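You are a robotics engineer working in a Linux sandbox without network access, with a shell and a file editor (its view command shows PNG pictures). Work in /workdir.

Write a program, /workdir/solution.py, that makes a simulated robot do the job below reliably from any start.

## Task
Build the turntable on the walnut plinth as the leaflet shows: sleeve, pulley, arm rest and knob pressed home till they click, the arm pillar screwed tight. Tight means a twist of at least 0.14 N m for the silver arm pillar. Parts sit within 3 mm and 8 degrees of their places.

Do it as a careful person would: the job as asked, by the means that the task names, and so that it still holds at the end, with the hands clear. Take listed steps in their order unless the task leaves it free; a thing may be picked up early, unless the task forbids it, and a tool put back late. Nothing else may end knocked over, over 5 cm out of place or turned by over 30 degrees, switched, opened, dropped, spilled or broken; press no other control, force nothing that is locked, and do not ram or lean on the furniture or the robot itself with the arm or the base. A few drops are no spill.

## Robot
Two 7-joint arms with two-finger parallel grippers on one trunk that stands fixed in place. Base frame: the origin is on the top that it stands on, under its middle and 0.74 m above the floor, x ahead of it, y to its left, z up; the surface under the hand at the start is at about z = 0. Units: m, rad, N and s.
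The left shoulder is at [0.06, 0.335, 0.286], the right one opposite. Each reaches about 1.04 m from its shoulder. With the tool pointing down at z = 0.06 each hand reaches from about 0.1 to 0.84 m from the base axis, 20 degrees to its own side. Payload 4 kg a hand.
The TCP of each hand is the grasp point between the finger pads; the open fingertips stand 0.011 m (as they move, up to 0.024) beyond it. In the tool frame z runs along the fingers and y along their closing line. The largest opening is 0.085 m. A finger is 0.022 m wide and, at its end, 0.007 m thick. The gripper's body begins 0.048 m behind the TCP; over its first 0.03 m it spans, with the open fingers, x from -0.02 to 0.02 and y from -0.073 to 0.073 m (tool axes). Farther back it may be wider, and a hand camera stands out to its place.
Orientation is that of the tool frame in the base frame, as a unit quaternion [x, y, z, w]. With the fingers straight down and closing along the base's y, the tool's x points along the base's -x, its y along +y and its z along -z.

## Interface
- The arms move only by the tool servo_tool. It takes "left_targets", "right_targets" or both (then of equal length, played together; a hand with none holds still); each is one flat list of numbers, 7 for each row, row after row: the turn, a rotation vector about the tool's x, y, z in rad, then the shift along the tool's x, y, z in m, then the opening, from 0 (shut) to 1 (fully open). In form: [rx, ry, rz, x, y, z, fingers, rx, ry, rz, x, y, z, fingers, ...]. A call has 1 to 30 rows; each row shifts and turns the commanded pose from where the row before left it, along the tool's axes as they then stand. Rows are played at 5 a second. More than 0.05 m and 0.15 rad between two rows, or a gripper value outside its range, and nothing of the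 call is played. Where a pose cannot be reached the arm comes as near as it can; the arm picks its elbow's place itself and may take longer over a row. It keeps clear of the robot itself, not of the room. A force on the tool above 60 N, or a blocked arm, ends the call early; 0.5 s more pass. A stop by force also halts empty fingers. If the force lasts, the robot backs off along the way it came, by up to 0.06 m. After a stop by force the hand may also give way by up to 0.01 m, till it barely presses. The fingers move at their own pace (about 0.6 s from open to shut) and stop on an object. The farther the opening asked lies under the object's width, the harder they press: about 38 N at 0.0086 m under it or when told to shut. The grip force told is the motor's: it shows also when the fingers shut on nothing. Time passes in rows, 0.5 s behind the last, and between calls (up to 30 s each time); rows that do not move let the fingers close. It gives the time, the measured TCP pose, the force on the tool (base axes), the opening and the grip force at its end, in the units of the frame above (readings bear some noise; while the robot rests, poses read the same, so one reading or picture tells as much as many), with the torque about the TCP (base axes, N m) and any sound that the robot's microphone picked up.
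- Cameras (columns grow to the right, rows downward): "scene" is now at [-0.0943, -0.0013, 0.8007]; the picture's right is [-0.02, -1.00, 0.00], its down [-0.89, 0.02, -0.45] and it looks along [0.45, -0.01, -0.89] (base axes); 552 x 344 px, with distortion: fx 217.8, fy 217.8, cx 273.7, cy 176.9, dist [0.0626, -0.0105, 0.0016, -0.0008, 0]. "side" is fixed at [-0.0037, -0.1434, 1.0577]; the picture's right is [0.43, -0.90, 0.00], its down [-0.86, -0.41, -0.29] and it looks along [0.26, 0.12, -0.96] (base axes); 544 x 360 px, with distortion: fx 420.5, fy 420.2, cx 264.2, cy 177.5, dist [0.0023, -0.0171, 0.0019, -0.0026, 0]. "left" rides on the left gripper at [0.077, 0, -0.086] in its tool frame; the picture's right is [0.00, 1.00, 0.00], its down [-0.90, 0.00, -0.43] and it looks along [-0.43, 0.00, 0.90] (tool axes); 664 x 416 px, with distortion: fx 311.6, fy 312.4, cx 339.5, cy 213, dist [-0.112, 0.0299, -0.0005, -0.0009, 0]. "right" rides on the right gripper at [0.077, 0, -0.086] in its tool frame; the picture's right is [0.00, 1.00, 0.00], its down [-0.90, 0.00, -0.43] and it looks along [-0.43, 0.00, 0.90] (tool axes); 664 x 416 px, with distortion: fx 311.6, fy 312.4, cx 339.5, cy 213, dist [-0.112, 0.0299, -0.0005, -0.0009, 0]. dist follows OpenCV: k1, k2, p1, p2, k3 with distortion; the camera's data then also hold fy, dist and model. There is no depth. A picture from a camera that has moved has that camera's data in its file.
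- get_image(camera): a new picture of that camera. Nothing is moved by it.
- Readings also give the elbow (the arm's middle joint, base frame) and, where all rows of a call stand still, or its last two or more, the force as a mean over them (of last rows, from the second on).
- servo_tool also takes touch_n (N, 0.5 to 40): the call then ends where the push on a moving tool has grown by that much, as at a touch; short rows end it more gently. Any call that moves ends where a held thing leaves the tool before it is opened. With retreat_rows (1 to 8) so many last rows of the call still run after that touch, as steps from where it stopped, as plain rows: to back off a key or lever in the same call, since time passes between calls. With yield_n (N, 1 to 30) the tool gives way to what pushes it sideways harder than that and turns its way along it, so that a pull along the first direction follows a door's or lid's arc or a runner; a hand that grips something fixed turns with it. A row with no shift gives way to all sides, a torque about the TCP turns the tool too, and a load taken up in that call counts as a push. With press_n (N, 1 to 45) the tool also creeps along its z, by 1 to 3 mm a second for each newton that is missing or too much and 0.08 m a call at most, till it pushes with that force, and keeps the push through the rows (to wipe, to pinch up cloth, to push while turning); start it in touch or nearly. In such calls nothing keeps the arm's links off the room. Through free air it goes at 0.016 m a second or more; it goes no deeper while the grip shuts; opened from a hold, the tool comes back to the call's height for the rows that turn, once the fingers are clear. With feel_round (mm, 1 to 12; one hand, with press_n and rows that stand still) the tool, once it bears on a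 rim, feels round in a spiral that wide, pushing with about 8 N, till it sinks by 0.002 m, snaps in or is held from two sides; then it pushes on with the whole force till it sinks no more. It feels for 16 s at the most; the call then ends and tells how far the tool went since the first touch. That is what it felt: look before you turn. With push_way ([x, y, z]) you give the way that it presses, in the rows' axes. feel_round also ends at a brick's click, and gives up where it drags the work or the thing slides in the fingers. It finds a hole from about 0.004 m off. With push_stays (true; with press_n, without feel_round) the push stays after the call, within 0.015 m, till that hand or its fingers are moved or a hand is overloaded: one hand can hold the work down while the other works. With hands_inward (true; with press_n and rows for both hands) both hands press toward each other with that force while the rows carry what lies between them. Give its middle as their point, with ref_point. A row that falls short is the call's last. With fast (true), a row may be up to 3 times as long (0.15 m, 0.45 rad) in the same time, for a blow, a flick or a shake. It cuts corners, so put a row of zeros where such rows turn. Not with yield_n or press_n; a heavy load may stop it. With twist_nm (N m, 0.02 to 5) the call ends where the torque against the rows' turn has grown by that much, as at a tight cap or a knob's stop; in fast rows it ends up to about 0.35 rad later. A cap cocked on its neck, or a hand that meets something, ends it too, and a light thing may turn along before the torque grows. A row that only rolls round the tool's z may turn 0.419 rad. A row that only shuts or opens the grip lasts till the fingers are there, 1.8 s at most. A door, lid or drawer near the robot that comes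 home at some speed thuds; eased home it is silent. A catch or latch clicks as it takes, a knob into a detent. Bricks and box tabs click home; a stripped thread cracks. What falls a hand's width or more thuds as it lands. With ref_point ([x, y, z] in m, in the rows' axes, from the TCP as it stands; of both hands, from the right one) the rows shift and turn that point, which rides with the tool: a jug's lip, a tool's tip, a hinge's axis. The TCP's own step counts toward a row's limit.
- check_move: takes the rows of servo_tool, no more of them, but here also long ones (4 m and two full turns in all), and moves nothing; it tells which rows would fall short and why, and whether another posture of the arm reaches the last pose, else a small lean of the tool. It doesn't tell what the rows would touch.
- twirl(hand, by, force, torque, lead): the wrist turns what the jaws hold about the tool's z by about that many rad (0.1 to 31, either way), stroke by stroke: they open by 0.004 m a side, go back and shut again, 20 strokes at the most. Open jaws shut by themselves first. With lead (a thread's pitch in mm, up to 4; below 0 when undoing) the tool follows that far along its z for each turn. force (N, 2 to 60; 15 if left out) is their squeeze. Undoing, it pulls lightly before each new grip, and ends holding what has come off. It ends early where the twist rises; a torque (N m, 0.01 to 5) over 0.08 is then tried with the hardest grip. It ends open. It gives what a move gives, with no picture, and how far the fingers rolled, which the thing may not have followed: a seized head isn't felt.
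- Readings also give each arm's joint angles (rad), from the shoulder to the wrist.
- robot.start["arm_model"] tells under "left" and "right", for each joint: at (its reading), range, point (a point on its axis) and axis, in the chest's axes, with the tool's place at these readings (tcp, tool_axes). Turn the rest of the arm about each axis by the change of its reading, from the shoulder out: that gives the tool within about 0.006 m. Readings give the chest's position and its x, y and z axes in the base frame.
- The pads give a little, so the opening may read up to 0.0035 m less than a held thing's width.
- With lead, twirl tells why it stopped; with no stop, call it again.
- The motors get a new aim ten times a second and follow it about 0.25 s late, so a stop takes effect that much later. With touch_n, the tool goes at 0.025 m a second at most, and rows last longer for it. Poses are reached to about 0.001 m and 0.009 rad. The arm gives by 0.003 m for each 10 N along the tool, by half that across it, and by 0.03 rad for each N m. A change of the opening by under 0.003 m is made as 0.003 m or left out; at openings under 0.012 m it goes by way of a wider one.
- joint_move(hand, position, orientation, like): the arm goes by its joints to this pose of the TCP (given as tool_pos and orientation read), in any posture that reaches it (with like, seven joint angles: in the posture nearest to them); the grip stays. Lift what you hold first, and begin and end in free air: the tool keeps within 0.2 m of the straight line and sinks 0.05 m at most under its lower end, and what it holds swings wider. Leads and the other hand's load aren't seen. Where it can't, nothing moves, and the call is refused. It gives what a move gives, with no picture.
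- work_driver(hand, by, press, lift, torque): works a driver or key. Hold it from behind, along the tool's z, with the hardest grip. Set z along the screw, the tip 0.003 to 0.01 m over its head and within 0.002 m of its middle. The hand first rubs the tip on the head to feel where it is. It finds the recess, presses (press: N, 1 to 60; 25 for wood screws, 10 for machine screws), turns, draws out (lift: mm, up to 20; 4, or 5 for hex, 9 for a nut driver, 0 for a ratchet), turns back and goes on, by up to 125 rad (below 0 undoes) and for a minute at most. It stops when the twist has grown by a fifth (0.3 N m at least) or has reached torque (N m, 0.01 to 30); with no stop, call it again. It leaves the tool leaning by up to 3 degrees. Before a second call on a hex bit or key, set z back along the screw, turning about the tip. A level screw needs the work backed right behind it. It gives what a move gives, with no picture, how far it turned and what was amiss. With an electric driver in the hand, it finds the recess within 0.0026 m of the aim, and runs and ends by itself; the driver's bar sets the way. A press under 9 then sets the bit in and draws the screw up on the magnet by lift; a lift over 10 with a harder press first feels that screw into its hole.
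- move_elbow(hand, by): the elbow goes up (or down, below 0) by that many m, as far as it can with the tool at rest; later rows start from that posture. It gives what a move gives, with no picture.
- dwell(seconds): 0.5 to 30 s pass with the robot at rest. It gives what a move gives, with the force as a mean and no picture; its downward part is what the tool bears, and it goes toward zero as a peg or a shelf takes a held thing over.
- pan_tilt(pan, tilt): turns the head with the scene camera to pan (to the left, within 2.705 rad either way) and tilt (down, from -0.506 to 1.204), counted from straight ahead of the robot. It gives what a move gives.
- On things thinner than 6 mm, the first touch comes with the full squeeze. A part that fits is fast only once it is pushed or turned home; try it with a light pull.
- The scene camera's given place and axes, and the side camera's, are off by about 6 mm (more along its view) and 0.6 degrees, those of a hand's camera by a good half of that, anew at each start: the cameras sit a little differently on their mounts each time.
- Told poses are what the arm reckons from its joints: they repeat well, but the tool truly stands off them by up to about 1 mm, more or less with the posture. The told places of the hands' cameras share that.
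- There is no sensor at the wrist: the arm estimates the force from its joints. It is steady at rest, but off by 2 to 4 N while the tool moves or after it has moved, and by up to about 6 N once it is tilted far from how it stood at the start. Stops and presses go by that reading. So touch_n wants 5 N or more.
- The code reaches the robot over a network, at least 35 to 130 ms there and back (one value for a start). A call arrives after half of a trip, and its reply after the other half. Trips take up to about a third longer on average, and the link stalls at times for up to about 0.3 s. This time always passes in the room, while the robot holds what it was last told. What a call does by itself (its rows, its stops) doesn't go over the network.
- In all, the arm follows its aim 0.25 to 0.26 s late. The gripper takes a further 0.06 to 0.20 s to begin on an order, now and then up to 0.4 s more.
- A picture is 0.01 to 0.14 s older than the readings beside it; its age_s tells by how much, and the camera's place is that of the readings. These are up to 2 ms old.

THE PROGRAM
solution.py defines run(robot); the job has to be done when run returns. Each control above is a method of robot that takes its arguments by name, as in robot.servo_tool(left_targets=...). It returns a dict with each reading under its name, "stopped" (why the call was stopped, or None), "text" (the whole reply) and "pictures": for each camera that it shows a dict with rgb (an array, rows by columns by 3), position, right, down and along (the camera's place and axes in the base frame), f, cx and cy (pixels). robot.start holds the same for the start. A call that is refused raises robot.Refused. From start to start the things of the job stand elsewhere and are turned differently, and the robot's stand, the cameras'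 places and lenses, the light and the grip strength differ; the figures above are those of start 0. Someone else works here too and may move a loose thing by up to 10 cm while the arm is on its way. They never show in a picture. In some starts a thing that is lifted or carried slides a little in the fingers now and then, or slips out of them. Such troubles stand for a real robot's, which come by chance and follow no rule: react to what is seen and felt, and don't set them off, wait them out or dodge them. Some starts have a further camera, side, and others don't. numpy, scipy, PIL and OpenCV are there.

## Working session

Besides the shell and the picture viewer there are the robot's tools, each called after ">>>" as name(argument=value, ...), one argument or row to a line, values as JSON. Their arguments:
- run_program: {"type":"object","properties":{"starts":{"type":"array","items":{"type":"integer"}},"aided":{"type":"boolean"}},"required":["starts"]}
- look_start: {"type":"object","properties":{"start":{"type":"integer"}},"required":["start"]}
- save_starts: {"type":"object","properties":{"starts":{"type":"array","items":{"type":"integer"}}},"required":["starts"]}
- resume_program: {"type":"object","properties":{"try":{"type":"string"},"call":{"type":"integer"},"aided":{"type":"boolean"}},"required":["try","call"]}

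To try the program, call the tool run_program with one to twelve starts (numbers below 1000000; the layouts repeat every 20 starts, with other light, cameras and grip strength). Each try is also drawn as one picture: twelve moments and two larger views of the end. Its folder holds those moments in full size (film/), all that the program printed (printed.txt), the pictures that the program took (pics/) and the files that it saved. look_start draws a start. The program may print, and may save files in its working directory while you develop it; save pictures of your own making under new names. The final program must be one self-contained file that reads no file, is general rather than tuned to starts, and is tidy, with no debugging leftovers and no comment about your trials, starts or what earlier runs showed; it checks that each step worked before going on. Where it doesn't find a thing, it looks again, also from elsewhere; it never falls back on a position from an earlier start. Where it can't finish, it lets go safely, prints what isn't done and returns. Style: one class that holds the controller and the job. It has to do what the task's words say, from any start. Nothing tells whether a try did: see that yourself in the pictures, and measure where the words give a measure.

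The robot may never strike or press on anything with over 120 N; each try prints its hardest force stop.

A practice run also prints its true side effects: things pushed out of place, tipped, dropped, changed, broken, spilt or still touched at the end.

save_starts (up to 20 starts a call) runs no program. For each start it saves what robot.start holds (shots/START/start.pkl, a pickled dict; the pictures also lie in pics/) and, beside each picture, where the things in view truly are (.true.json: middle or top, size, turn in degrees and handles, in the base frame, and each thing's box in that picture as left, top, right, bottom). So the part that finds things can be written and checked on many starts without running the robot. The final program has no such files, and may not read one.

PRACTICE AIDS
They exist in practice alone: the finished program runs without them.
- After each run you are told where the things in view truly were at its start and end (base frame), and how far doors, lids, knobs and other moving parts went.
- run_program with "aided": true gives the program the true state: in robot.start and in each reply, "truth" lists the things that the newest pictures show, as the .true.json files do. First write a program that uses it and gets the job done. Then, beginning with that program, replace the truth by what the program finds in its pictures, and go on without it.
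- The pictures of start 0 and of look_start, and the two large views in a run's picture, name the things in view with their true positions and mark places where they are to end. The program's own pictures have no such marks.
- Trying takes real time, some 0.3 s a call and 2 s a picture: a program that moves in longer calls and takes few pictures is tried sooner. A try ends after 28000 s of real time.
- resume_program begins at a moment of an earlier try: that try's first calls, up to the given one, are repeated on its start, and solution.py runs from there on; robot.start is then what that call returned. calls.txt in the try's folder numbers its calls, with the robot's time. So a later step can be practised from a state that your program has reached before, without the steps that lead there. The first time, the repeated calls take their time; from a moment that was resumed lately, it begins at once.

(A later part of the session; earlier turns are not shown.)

View /workdir/v/a.png

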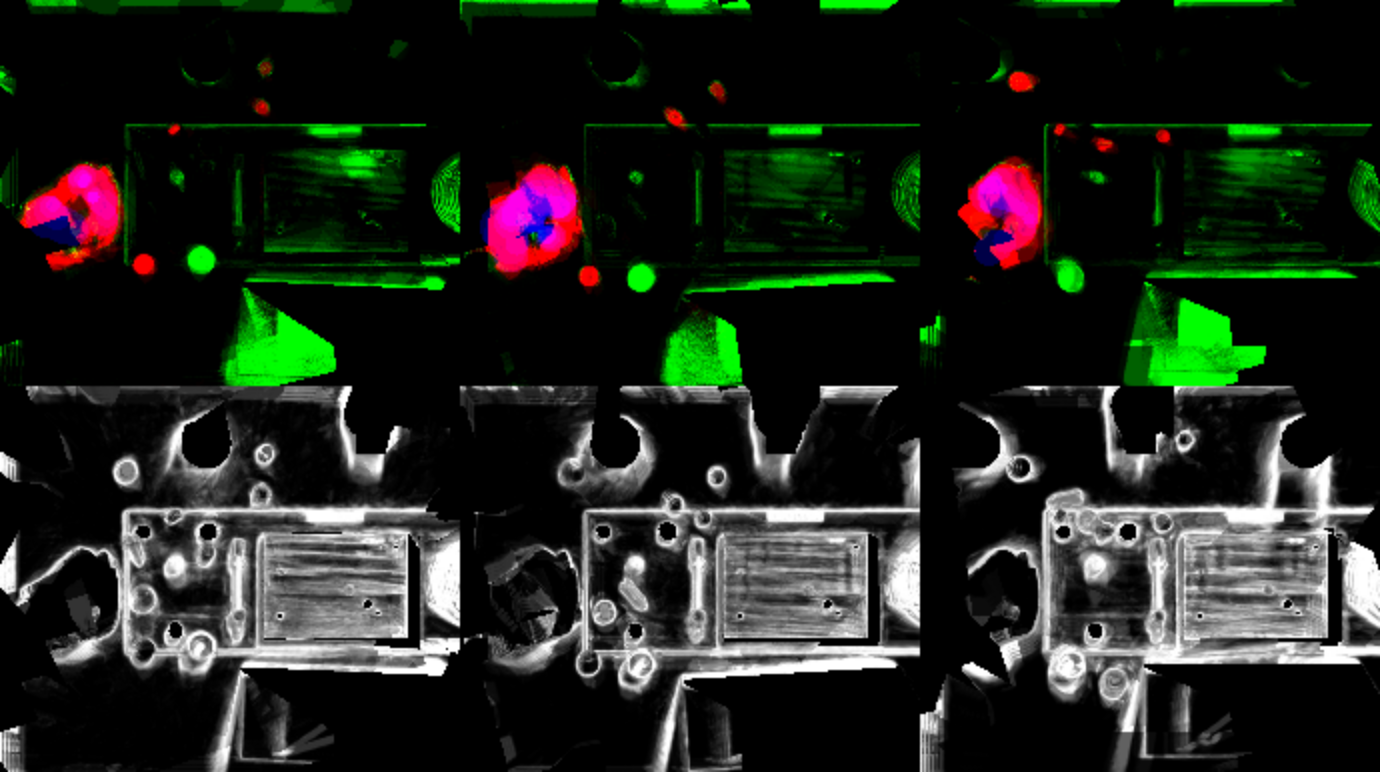

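```bash
cd /workdir; ls; wc src/*.py dev/*.py
```

```text
__pycache__
build.sh
cams003.pkl
colours.pkl
core.py
dev
fits008.pkl
lib0.py
m1.py
m2.py
m3.py
match.py
meas.py
off.py
pics
runs
shots
solution.py
src
start0
t1.py
t2.py
v
vz.py
   11    40   314 src/0_head.py
  261  1567 11480 src/a_geo.py
  179  1391  9566 src/b_models.py
  257  1576 13923 src/c_move.py
  256  1628 14832 src/d_see.py
  250  1870 16163 src/e_find.py
    4     3    54 src/z_run.py
   40   233  2357 dev/base.py
   27    70  1861 dev/survey.py
 1285  8378 70550 total
```

```bash
cd /workdir; cat src/0_head.py src/a_geo.py src/b_models.py
```

```text
"""Builds the turntable on the walnut plinth, step by step as its leaflet shows."""

from functools import lru_cache
from itertools import product
from types import SimpleNamespace

import cv2
import numpy as np
from numpy.lib.stride_tricks import sliding_window_view
from scipy.spatial.transform import Rotation

# ---------------------------------------------------------------- geometry

MM = 0.001
EX, EY, EZ = np.eye(3)


def unit(v):
    v = np.asarray(v, float)
    return v / np.maximum(np.linalg.norm(v, axis=-1, keepdims=True), 1e-12)


def turn(vector):
    """The rotation matrix of a rotation vector."""
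    return cv2.Rodrigues(np.asarray(vector, float))[0]


def turn_vector(matrix):
    return Rotation.from_matrix(matrix).as_rotvec()


def frame(rotation=None, origin=(0, 0, 0)):
    pose = np.eye(4)
    if rotation is not None:
        pose[:3, :3] = rotation
    pose[:3, 3] = origin
    return pose


def inverse(pose):
    return frame(pose[:3, :3].T, -pose[:3, :3].T @ pose[:3, 3])


def carry(pose, points):
    return np.asarray(points, float) @ pose[:3, :3].T + pose[:3, 3]


def shifted(pose, by):
    return frame(pose[:3, :3], pose[:3, 3] + by)


def nudged(pose, step):
    """The pose moved by step[:3] and turned about its own origin by step[3:]."""
    return frame(turn(step[3:6]) @ pose[:3, :3], pose[:3, 3] + step[:3])


def swing(start, end):
    """The least rotation that takes one direction to another."""
    axis = np.cross(start, end)
    angle = np.arctan2(np.linalg.norm(axis), np.dot(start, end))
    if np.linalg.norm(axis) < 1e-9:
        axis = np.cross(start, EX if abs(start[0]) < 0.9 else EY)
    return turn(unit(axis) * angle)


def angle_between(a, b):
    return float(np.arccos(np.clip(np.dot(unit(a), unit(b)), -1, 1)))


def heading(angle):
    return np.array([np.cos(angle), np.sin(angle), 0.0])


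def directions(count):
    """Directions spread evenly over the sphere, straight up and down among them."""
    z = 1 - (2 * np.arange(count) + 1) / count
    angle = np.arange(count) * np.pi * (3 - 5 ** 0.5)
    return np.vstack([EZ, -EZ, np.c_[np.sqrt(1 - z * z) * np.cos(angle), np.sqrt(1 - z * z) * np.sin(angle), z]])


def cylinder(diameter, low, high, x=0, y=0):
    """An upright cylinder; sizes in mm."""
    return SimpleNamespace(round=True, pose=frame(None, np.array([x, y, (low + high) / 2]) * MM),
                           half=np.array([diameter, diameter, high - low]) * MM / 2)


def rod(diameter, start, end):
    """A cylinder between two points; sizes in mm."""
    start, end = np.array(start) * MM, np.array(end) * MM
    return SimpleNamespace(round=True, pose=frame(swing(EZ, unit(end - start)), (start + end) / 2),
                           half=np.array([diameter * MM, diameter * MM, np.linalg.norm(end - start)]) / 2)


def block(xs, ys, zs, rotation=None):
    """A box from its extents in mm, turned about the origin if need be."""
    ends = np.sort(np.array([xs, ys, zs], float), axis=1) * MM
    return SimpleNamespace(round=False, pose=frame(rotation) @ frame(None, ends.mean(1)),
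                           half=(ends[:, 1] - ends[:, 0]) / 2)


def placed(solids, pose):
    return [SimpleNamespace(round=s.round, pose=pose @ s.pose, half=s.half) for s in solids]


def distance(solids, points):
    """How far each point lies outside the nearest of the solids (negative inside)."""
    best = np.full(points.shape[:-1], np.inf)
    for solid in solids:
        local = np.abs((points - solid.pose[:3, 3]) @ solid.pose[:3, :3])
        if solid.round:
            over = np.stack([np.hypot(local[..., 0], local[..., 1]), local[..., 2]], -1) - solid.half[1:]
        else:
            over = local - solid.half
        outside = np.sqrt((np.maximum(over, 0) ** 2).sum(-1))
        best = np.minimum(best, outside + np.minimum(over.max(-1), 0))
    return best


def hidden(solids, points, eye, grow=-0.00015):
    """Which points have one of the solids between them and the eye."""
    covered = np.zeros(len(points), bool)
    for solid in solids:
        start = (points - solid.pose[:3, 3]) @ solid.pose[:3, :3]
        way = (eye - points) @ solid.pose[:3, :3] + 1e-12
        half = np.maximum(solid.half + grow, 1e-5)
        one, two = (-half - start) / way, (half - start) / way
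        near, far = np.minimum(one, two).max(1), np.maximum(one, two).min(1)
        if solid.round:
            a = (way[:, :2] ** 2).sum(1)
            b = (way[:, :2] * start[:, :2]).sum(1)
            root = b * b - a * ((start[:, :2] ** 2).sum(1) - half[0] ** 2)
            span = np.sqrt(np.maximum(root, 0))
            near = np.maximum(near, (-b - span) / a)
            far = np.where(root > 0, np.minimum(far, (-b + span) / a), -1)
        covered |= (far > np.maximum(near, 0)) & (near < 1)
    return covered


def ring(diameter, z, x=0, y=0, spacing=2.0, count=None):
    """Points on a level circle, each followed by its tangent; sizes in mm."""
    count = count or int(np.clip(np.pi * diameter / spacing, 12, 72))
    angle = (np.arange(count) + 0.5) * 2 * np.pi / count
    cos, sin, zero = np.cos(angle), np.sin(angle), np.zeros(count)
    points = np.c_[x + cos * diameter / 2, y + sin * diameter / 2, z + zero] * MM
    return np.c_[points, -sin, cos, zero]


def stroke(start, end, spacing=2.0):
    """Points on a straight edge, each followed by its tangent; sizes in mm."""
    start, end = np.array(start, float), np.array(end, float)
    count = int(np.clip(np.linalg.norm(end - start) / spacing, 1, 30))
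    points = start + (end - start) * ((np.arange(count) + 0.5) / count)[:, None]
    return np.c_[points * MM, np.tile(unit(end - start), (count, 1))]


def solid_edges(solid):
    size = solid.half / MM
    if solid.round:
        edges = [ring(2 * size[0], side * size[2]) for side in (-1, 1)]
    else:
        corners = np.array(list(product((-1, 1), repeat=3)))
        edges = [stroke(a * size, b * size) for a, b in product(corners, corners)
                 if np.abs(b - a).sum() == (b - a).sum() == 2]
    edges = np.vstack(edges)
    return np.c_[carry(solid.pose, edges[:, :3]), edges[:, 3:] @ solid.pose[:3, :3].T]


def model(solids, marks=(), **facts):
    """A thing's solids, the edges that a picture can show of it, and what else is known."""
    edges = np.vstack([solid_edges(s) for s in solids] + list(marks))
    return SimpleNamespace(solids=solids, marks=marks, edges=edges, **facts)


def outline(thing, eye):
    """All edges of a model, with the flanks of its cylinders as they lie for this eye."""
    edges = [thing.edges]
    for solid in thing.solids:
        if solid.round:
            local = (eye - solid.pose[:3, 3]) @ solid.pose[:3, :3]
            radius, half = solid.half[0], solid.half[2]
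            spread = np.arccos(min(1.0, radius / max(np.hypot(local[0], local[1]), 1e-9)))
            count = int(np.clip(half / (0.75 * MM), 1, 30))
            along = ((np.arange(count) + 0.5) / count * 2 - 1)[:, None] * half * EZ
            for side in (-1, 1):
                foot = radius * heading(np.arctan2(local[1], local[0]) + side * spread)
                edges.append(np.c_[carry(solid.pose, foot + along), np.tile(solid.pose[:3, 2], (count, 1))])
    return np.vstack(edges)


# ---------------------------------------------------------------- pictures

def project(lens, points):
    """Pixels of points given in the camera's frame."""
    depth = np.maximum(points[..., 2], 1e-3)
    x, y = points[..., 0] / depth, points[..., 1] / depth
    k1, k2, p1, p2, k3 = lens.dist
    r = np.minimum(x * x + y * y, 4.0)
    bend = 1 + r * (k1 + r * (k2 + r * k3))
    return np.stack([lens.fx * (x * bend + 2 * p1 * x * y + p2 * (r + 2 * x * x)) + lens.cx,
                     lens.fy * (y * bend + p1 * (r + 2 * y * y) + 2 * p2 * x * y) + lens.cy], -1)


def in_picture(lens, pixels, border=4):
    return ((pixels > border) & (pixels < np.array(lens.size) - 1 - border)).all(-1)


def sample(image, pixels):
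    """The image's values at an array of pixels, interpolated."""
    flat = pixels.reshape(-1, 2).astype(np.float32)
    count = len(flat)
    flat = np.vstack([flat, np.zeros((256 - count % 256, 2), np.float32)]).reshape(-1, 256, 2)
    values = cv2.remap(image, flat, None, cv2.INTER_LINEAR, borderMode=cv2.BORDER_REPLICATE)
    return values.reshape(-1, *image.shape[2:])[:count].reshape(pixels.shape[:-1] + image.shape[2:])


def edge_pixels(lens, to_camera, edges):
    """Where edge points fall in the picture, and the edges' normals there."""
    pixels = project(lens, carry(to_camera, edges[:, :3]))
    along = unit(project(lens, carry(to_camera, edges[:, :3] + 1e-4 * edges[:, 3:])) - pixels)
    return pixels, along[:, ::-1] * (1, -1)


def find_edges(image, pixels, normals, reach):
    """For each point, the offset along its normal to the likeliest edge, and that edge's contrast."""
    offsets = np.arange(-reach - 1.5, reach + 1.51, 0.5)
    line = pixels[:, None] + offsets[None, :, None] * normals[:, None]
    aside = (normals[:, ::-1] * (1, -1))[:, None]
    profile = sum(sample(image, line + k * aside) for k in (-1.2, 0, 1.2)) / 3
    slope = np.linalg.norm(profile[:, 2:] - profile[:, :-2], axis=-1)
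    before, here, after = slope[:, :-2], slope[:, 1:-1], slope[:, 2:]
    offsets = offsets[2:-2]
    merit = np.sqrt(here) * np.exp(-(offsets / reach) ** 2) * ((here >= before) & (here >= after))
    rows, best = np.arange(len(pixels)), merit.argmax(1)
    before, here, after = before[rows, best], here[rows, best], after[rows, best]
    fine = 0.25 * (before - after) / np.minimum(before - 2 * here + after, -1e-6)
    return offsets[best] + np.clip(fine, -0.25, 0.25), here * (merit[rows, best] > 0)


def doubled(vectors):
    """Plane vectors with their angles doubled, so that opposite ones are alike."""
    x, y = vectors[..., 0], vectors[..., 1]
    return np.stack([x * x - y * y, 2 * x * y], -1)


def edge_field(image):
    """For each pixel, the doubled direction across its edge; its length tells how sure the edge is."""
    slopes = np.stack([cv2.Sobel(image, -1, k, 1 - k, scale=0.125) for k in (1, 0)], -1)
    return doubled(slopes).mean(2) / ((slopes ** 2).sum(-1).mean(2) + 12)[..., None]


def ramp(values, low, high):
    return np.clip((values - low) / (high - low), 0, 1)


def materials(image, field):
    """How much each pixel looks like each of the kit's materials."""
    small = cv2.medianBlur(cv2.resize(image, None, fx=0.25, fy=0.25, interpolation=cv2.INTER_AREA).astype(np.uint8), 39)
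    here = np.log(image + 8)
    lighter = here[..., 1] - np.log(cv2.resize(small[..., 1].astype(np.float32), image.shape[1::-1]) + 8)
    warm, gold = here[..., 0] - here[..., 1], here[..., 1] - here[..., 2]
    grey = (np.abs(warm - 0.04) < 0.09) & (np.abs(gold - 0.06) < 0.11) & (image[..., 1] > 80) & (image[..., 0] < 240)
    warm, gold = (hue - (np.percentile(hue[grey], 40) if grey.mean() > 0.02 else 0.05) for hue in (warm, gold))
    yellow = ramp(gold - 1.3 * warm, 0.15, 0.4) * ramp(warm + (image[..., 0] > 245), 0, 0.1)
    teal = ramp(0.3 * np.minimum(gold, 0.4) - warm, 0.08, 0.2) * (image[..., 0] < 245)
    red = ramp(warm - gold, 0.15, 0.35)
    plain = (1 - yellow) * (1 - teal) * (1 - ramp(gold, 0.4, 0.55))
    dark = ramp(-lighter, 0.25, 0.7) * plain
    glare = 0.6 * ramp(image[..., 1], 235, 250) * ramp(lighter, 0.05, 0.25)
    cream = ramp(warm + gold, 0.05, 0.11) * ramp(-gold, -0.25, -0.18) * ramp(lighter, -0.6, -0.25) * (1 - red)
    steel = ramp(cv2.GaussianBlur(np.hypot(*field.transpose(2, 0, 1)), (0, 0), 2.5), 0.1, 0.45) * plain * (1 - 0.5 * dark)
    return {"brass": np.maximum(yellow, glare), "yellow": yellow, "teal": teal, "dark": dark, "steel": steel,
            "rubber": np.maximum(0.7 * dark, red), "cream": np.maximum(cream, glare)}

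# ---------------------------------------------------------------- the kit (mm)

BOARD_TOP, PLINTH_TOP = 9, 51
# Places on the plinth, from the middle of its footprint: x away from the robot, y to the left.
BEARING, IDLER_STUD, MOTOR = (8, 27), (35, 63), (50.9, 84.2)
REST_HOLE, ARM_STUD, KNOB_SHAFT = (-30, -112), (58, -112), (-80, 120)

DECK = model([block((-105, 105), (-145, 145), (25, PLINTH_TOP))],
             [ring(16.2, PLINTH_TOP, *BEARING), ring(8.2, PLINTH_TOP, *REST_HOLE)])
PLINTH = model(DECK.solids + [cylinder(13.8, 51, 62, *IDLER_STUD), cylinder(5.2, 62, 75, *IDLER_STUD),
                              cylinder(4.3, 51, 63, *MOTOR), cylinder(7, 51, 63, *ARM_STUD),
                              cylinder(5.9, 51, 64, *KNOB_SHAFT)],
               [ring(16.2, PLINTH_TOP, *BEARING), ring(8.2, PLINTH_TOP, *REST_HOLE)])
# The project board with its collars, the tonearm's cradle and the platter's battens, about the plinth.
BOARD = model([block((-152, 128), (-420, 420), (0, BOARD_TOP)),
               cylinder(32, 9, 26, -110.5, -255), cylinder(26, 9, 33, 88, -320), cylinder(24, 9, 24, -110, -385),
               cylinder(20, 9, 21, 58, -195), block((-52, -42), (-207, -183), (9, 32)),
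               block((-67, -57), (215, 385), (9, 17)), block((33, 43), (215, 385), (9, 17))])
LEAFLET_LEAN = np.arctan2(193, 265)
LEAFLET = model([block((-2, 2), (-216, 216), (0, 326), turn(LEAFLET_LEAN * EY))])
LEAFLET_STAND = [block((120, 200), (-210, 210), (0, 170))]
# What stands round the table, about the plinth.
SURROUNDINGS = [block((430, 900), (-900, 900), (0, 450)), block((-200, 450), (-1100, -770), (0, 600)),
                block((-200, 450), (800, 1100), (0, 600))]
TABLE = block((-420, 390), (-685, 685), (-40, 0))


def turned_part(material, sections, marks=(), extra=(), grips=(0,), tilts=(0, 90), reversible=False):
    """A part made of coaxial cylinders (diameter, low, high), with z up as it is to be fitted.

    grips: the sections that the jaws may take; tilts: how it comes to rest on a flat top, in degrees."""
    part = model([cylinder(*s) for s in sections] + list(extra), marks, material=material, sections=sections,
                 grips=grips, tilts=np.radians(tilts), reversible=reversible, keyed=bool(extra))
    part.middle = np.mean(max(sections, key=lambda s: s[0] ** 2 * (s[2] - s[1]))[1:]) * MM * EZ
    part.radius = np.linalg.norm(part.edges[:, :3] - part.middle, axis=1).max()
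    return part


def platter_model():
    spokes = [turn(k * 2 * np.pi / 3 * EZ) for k in range(3)]
    rim = [block((68, 89.5), (-11.5, 11.5), (0, 9), turn(k * np.pi / 12 * EZ)) for k in range(24)]
    edges = [ring(d, 9.3, count=72) for d in (179.8, 174.2, 144.6, 136)] + [ring(7.2, 9), ring(52, 9)]
    edges += [stroke(r @ (27, y, 9), r @ (66, y, 9)) for r in spokes for y in (-8, 8)]
    solids = [cylinder(52, 0, 9)] + [block((24, 70), (-8, 8), (0, 9), r) for r in spokes] + rim
    return SimpleNamespace(solids=solids, edges=np.vstack(edges))


PARTS = {
    "pulley": turned_part("brass", [(15.6, 0, 21)], [ring(5.3, 0), ring(5.3, 21)], reversible=True),
    "sleeve": turned_part("brass", [(15.2, 0, 16), (27.2, 16, 27)], [ring(9.6, 27)], grips=[1], tilts=(0, 70, 180)),
    "hub": turned_part("cream", [(8, 0, 22), (52, 22, 40), (6.8, 40, 73.5)], grips=[1], tilts=(0, 44, 124)),
    "idler": turned_part("rubber", [(35, 0, 12)], [ring(d, z) for d in (6, 16) for z in (0, 12)], reversible=True),
    "pillar": turned_part("steel", [(25.7, 0, 13), (20, 13, 34.5), (5.7, 34.5, 47.5)], grips=[1], tilts=(0, 98)),
    "knob": turned_part("teal", [(23, 0, 18)], [ring(6.5, 0)], tilts=(0, 90, 180)),
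    "rest": turned_part("dark", [(7.6, 0, 11.6), (15.5, 11.6, 51)], grips=[1], tilts=(90,),
                        extra=[block((-4, 4), (s * 5.4, s * 9), (51, 61.5)) for s in (-1, 1)]),
    "counterweight": turned_part("brass", [(25.4, 0, 12)], [ring(5.8, 0), ring(5.8, 12)], reversible=True),
    "adapter": turned_part("yellow", [(37.7, 0, 10)], [ring(7, 0), ring(7, 10)], reversible=True),
    "weight": turned_part("dark", [(41.5, 0, 15.6), (21.6, 15.6, 28)], [ring(7.5, 0)], grips=[0, 1],
                          tilts=(0, 90, 130, 180)),
    "platter": platter_model(),
    "tonearm": model([cylinder(23.6, 0, 19), rod(7, (-11, 0, 12), (-120, 0, 12)),
                      block((-152, -120), (-8.7, 8.7), (11, 15.3)), block((-149.5, -130), (-7, 7), (1.3, 11)),
                      block((11, 40), (-6.6, 6.6), (3, 7)), cylinder(5.6, 7, 23.5, 29.2)]),
}

GRID = 0.004
SMALL_PARTS = tuple(name for name, part in PARTS.items() if hasattr(part, "sections"))


@lru_cache(None)
def aspect(name, degrees):
    """What a small part shows to an eye at this angle from its axis: edges, and points spread over its area."""
    part = PARTS[name]
    sight = turn(np.radians(degrees) * EY)
    eye = part.middle + 0.25 * sight[:, 2]
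    edges = outline(model([s for s in part.solids if s.round], part.marks), eye)
    grid = np.mgrid[-10:11, -10:11].reshape(2, -1).T * part.radius / 10 @ sight[:, :2].T
    behind = part.middle + grid + 0.3 * (part.middle + grid - eye)
    return (edges[~hidden(part.solids, edges[:, :3], eye)] - np.r_[part.middle, 0, 0, 0],
            grid[hidden(part.solids, behind, eye, -0.0006)])


def facing(axis, toward):
    """The rotation with its z along the axis and its x as near as can be to the other direction."""
    toward = toward + (6e-7, 6.4e-7, 4.8e-7)
    x, y, z = axis
    ahead = toward - axis * (axis @ toward)
    a, b, c = ahead / np.sqrt(ahead @ ahead)
    return np.array([[a, y * c - z * b, x], [b, z * a - x * c, y], [c, x * b - y * a, z]])


def lowest(thing, pose):
    return carry(pose, thing.edges[:, :3])[:, 2].min()


# ---------------------------------------------------------------- the robot

HANDS = ("right", "left")
OPEN = 0.085
CAMERA_AXIS = unit([-0.43, 0, 0.9028])
CAMERA_MOUNT = frame(np.c_[EY, np.cross(CAMERA_AXIS, EY), CAMERA_AXIS], (0.077, 0, -0.086))
MAST = [cylinder(105, 0, 60), block((-40, 80), (-28, 28), (0, 150)), rod(56, (0, 0, 100), (-110, 0, 800))]


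def tool_turn(azimuth, lean=0.0):
    """Fingers down; the camera looks toward the azimuth, and leaning brings it down."""
    return turn(azimuth * EZ) @ turn(-lean * EY) @ np.diag([-1.0, 1.0, -1.0])


def fingertip(opening):
    """How far the fingertips stand beyond the TCP."""
    return np.sqrt(0.0575 ** 2 - (opening / 2 - 0.0055) ** 2) - 0.033


def finger_solids(opening):
    """The fingers as they hide things from the hand's camera, in the tool's frame."""
    gap, tip = opening / 2 / MM, fingertip(opening) / MM
    return [block((-w, w), (s * (gap + a), s * (gap + b)), (tip - c, tip - d)) for s in (-1, 1)
            for w, a, b, c, d in ((12, -0.3, 9, 38, -1), (13, 6, 15, 40, 5), (21, -8, 36, 90, 38))]


def hand_spheres(opening):
    """Spheres (x, y, z, radius) in the tool's frame that stand for the gripper and its camera."""
    gap, tip = opening / 2 / MM, fingertip(opening) / MM
    outer = (63 + 0.24 * gap - 9, -65 - 0.65 * gap)
    knuckle = (gap + 19, tip - 48)
    balls = []
    for s in (-1, 1):
        balls += [(x, s * (gap + y), tip, 0) for x in np.linspace(-11, 11, 7) for y in (0, 7.5)]
        balls += [(x, s * (gap + y), tip - z, 0) for x in (-11, 11) for y in (0, 7.5) for z in (4, 8, 13, 19, 26, 34)]
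        balls += [(x, s * (gap + 8), tip - z, 5) for x in (-4, 4) for z in (11, 20, 29)]
        balls += [(x, s * (gap + 8), tip - 44, 8) for x in (-8, 8)]
        balls += [(x, s * (knuckle[0] + (outer[0] - knuckle[0]) * k), knuckle[1] + (outer[1] - knuckle[1]) * k, 12)
                  for x in (-8, 8) for k in (0, 0.33, 0.67, 1)]
        balls += [(0, s * 18, -72, 24), (60, s * 26, -152, 26)]
    balls += [(0, 0, -105, 42), (0, 0, -135, 42), (0, 0, -170, 42), (0, 0, -215, 44), (0, 0, -262, 48),
              (0, 0, -310, 56), (-38, 0, -99, 21), (-38, 0, -112, 21), (83, 0, -101, 21), (55, 0, -115, 13)]
    return np.array(balls, float) * MM


def body_spheres(thing):
    """Points on a thing's edges, as spheres without size."""
    points = np.vstack([solid_edges(s)[::3, :3] for s in thing.solids])
    return np.c_[points, np.zeros(len(points))][::1 + len(points) // 150]


def clearance(solids, points, radii, most=0.03):
    """For each set of spheres, the gap to the nearest solid, counted up to `most`."""
    gaps = np.full(points.shape[:2], most)
    reach = (radii + most)[None, :, None]
    low, high = (points - reach).min((0, 1)), (points + reach).max((0, 1))
    for solid in solids:
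        middle, extent = solid.pose[:3, 3], np.abs(solid.pose[:3, :3]) @ solid.half
        if (middle + extent < low).any() or (middle - extent > high).any():
            continue
        rows, columns = np.nonzero((np.abs(points - middle) < extent + reach).all(-1))
        found = distance([solid], points[rows, columns]) - radii[columns]
        gaps[rows, columns] = np.minimum(gaps[rows, columns], found)
    return gaps


def carry_all(poses, points):
    return points @ poses[:, :3, :3].transpose(0, 2, 1) + poses[:, None, :3, 3]


def between(start, end, share):
    spin = turn_vector(start[:3, :3].T @ end[:3, :3])
    return frame(start[:3, :3] @ turn(spin * share), start[:3, 3] + (end[:3, 3] - start[:3, 3]) * share)


def apart(one, two):
    """The distance and the angle between two poses."""
    return np.linalg.norm(one[:3, 3] - two[:3, 3]), np.linalg.norm(turn_vector(one[:3, :3].T @ two[:3, :3]))


class Setback(Exception):
    """Something did not go as planned; the step is begun again from a fresh look."""
```

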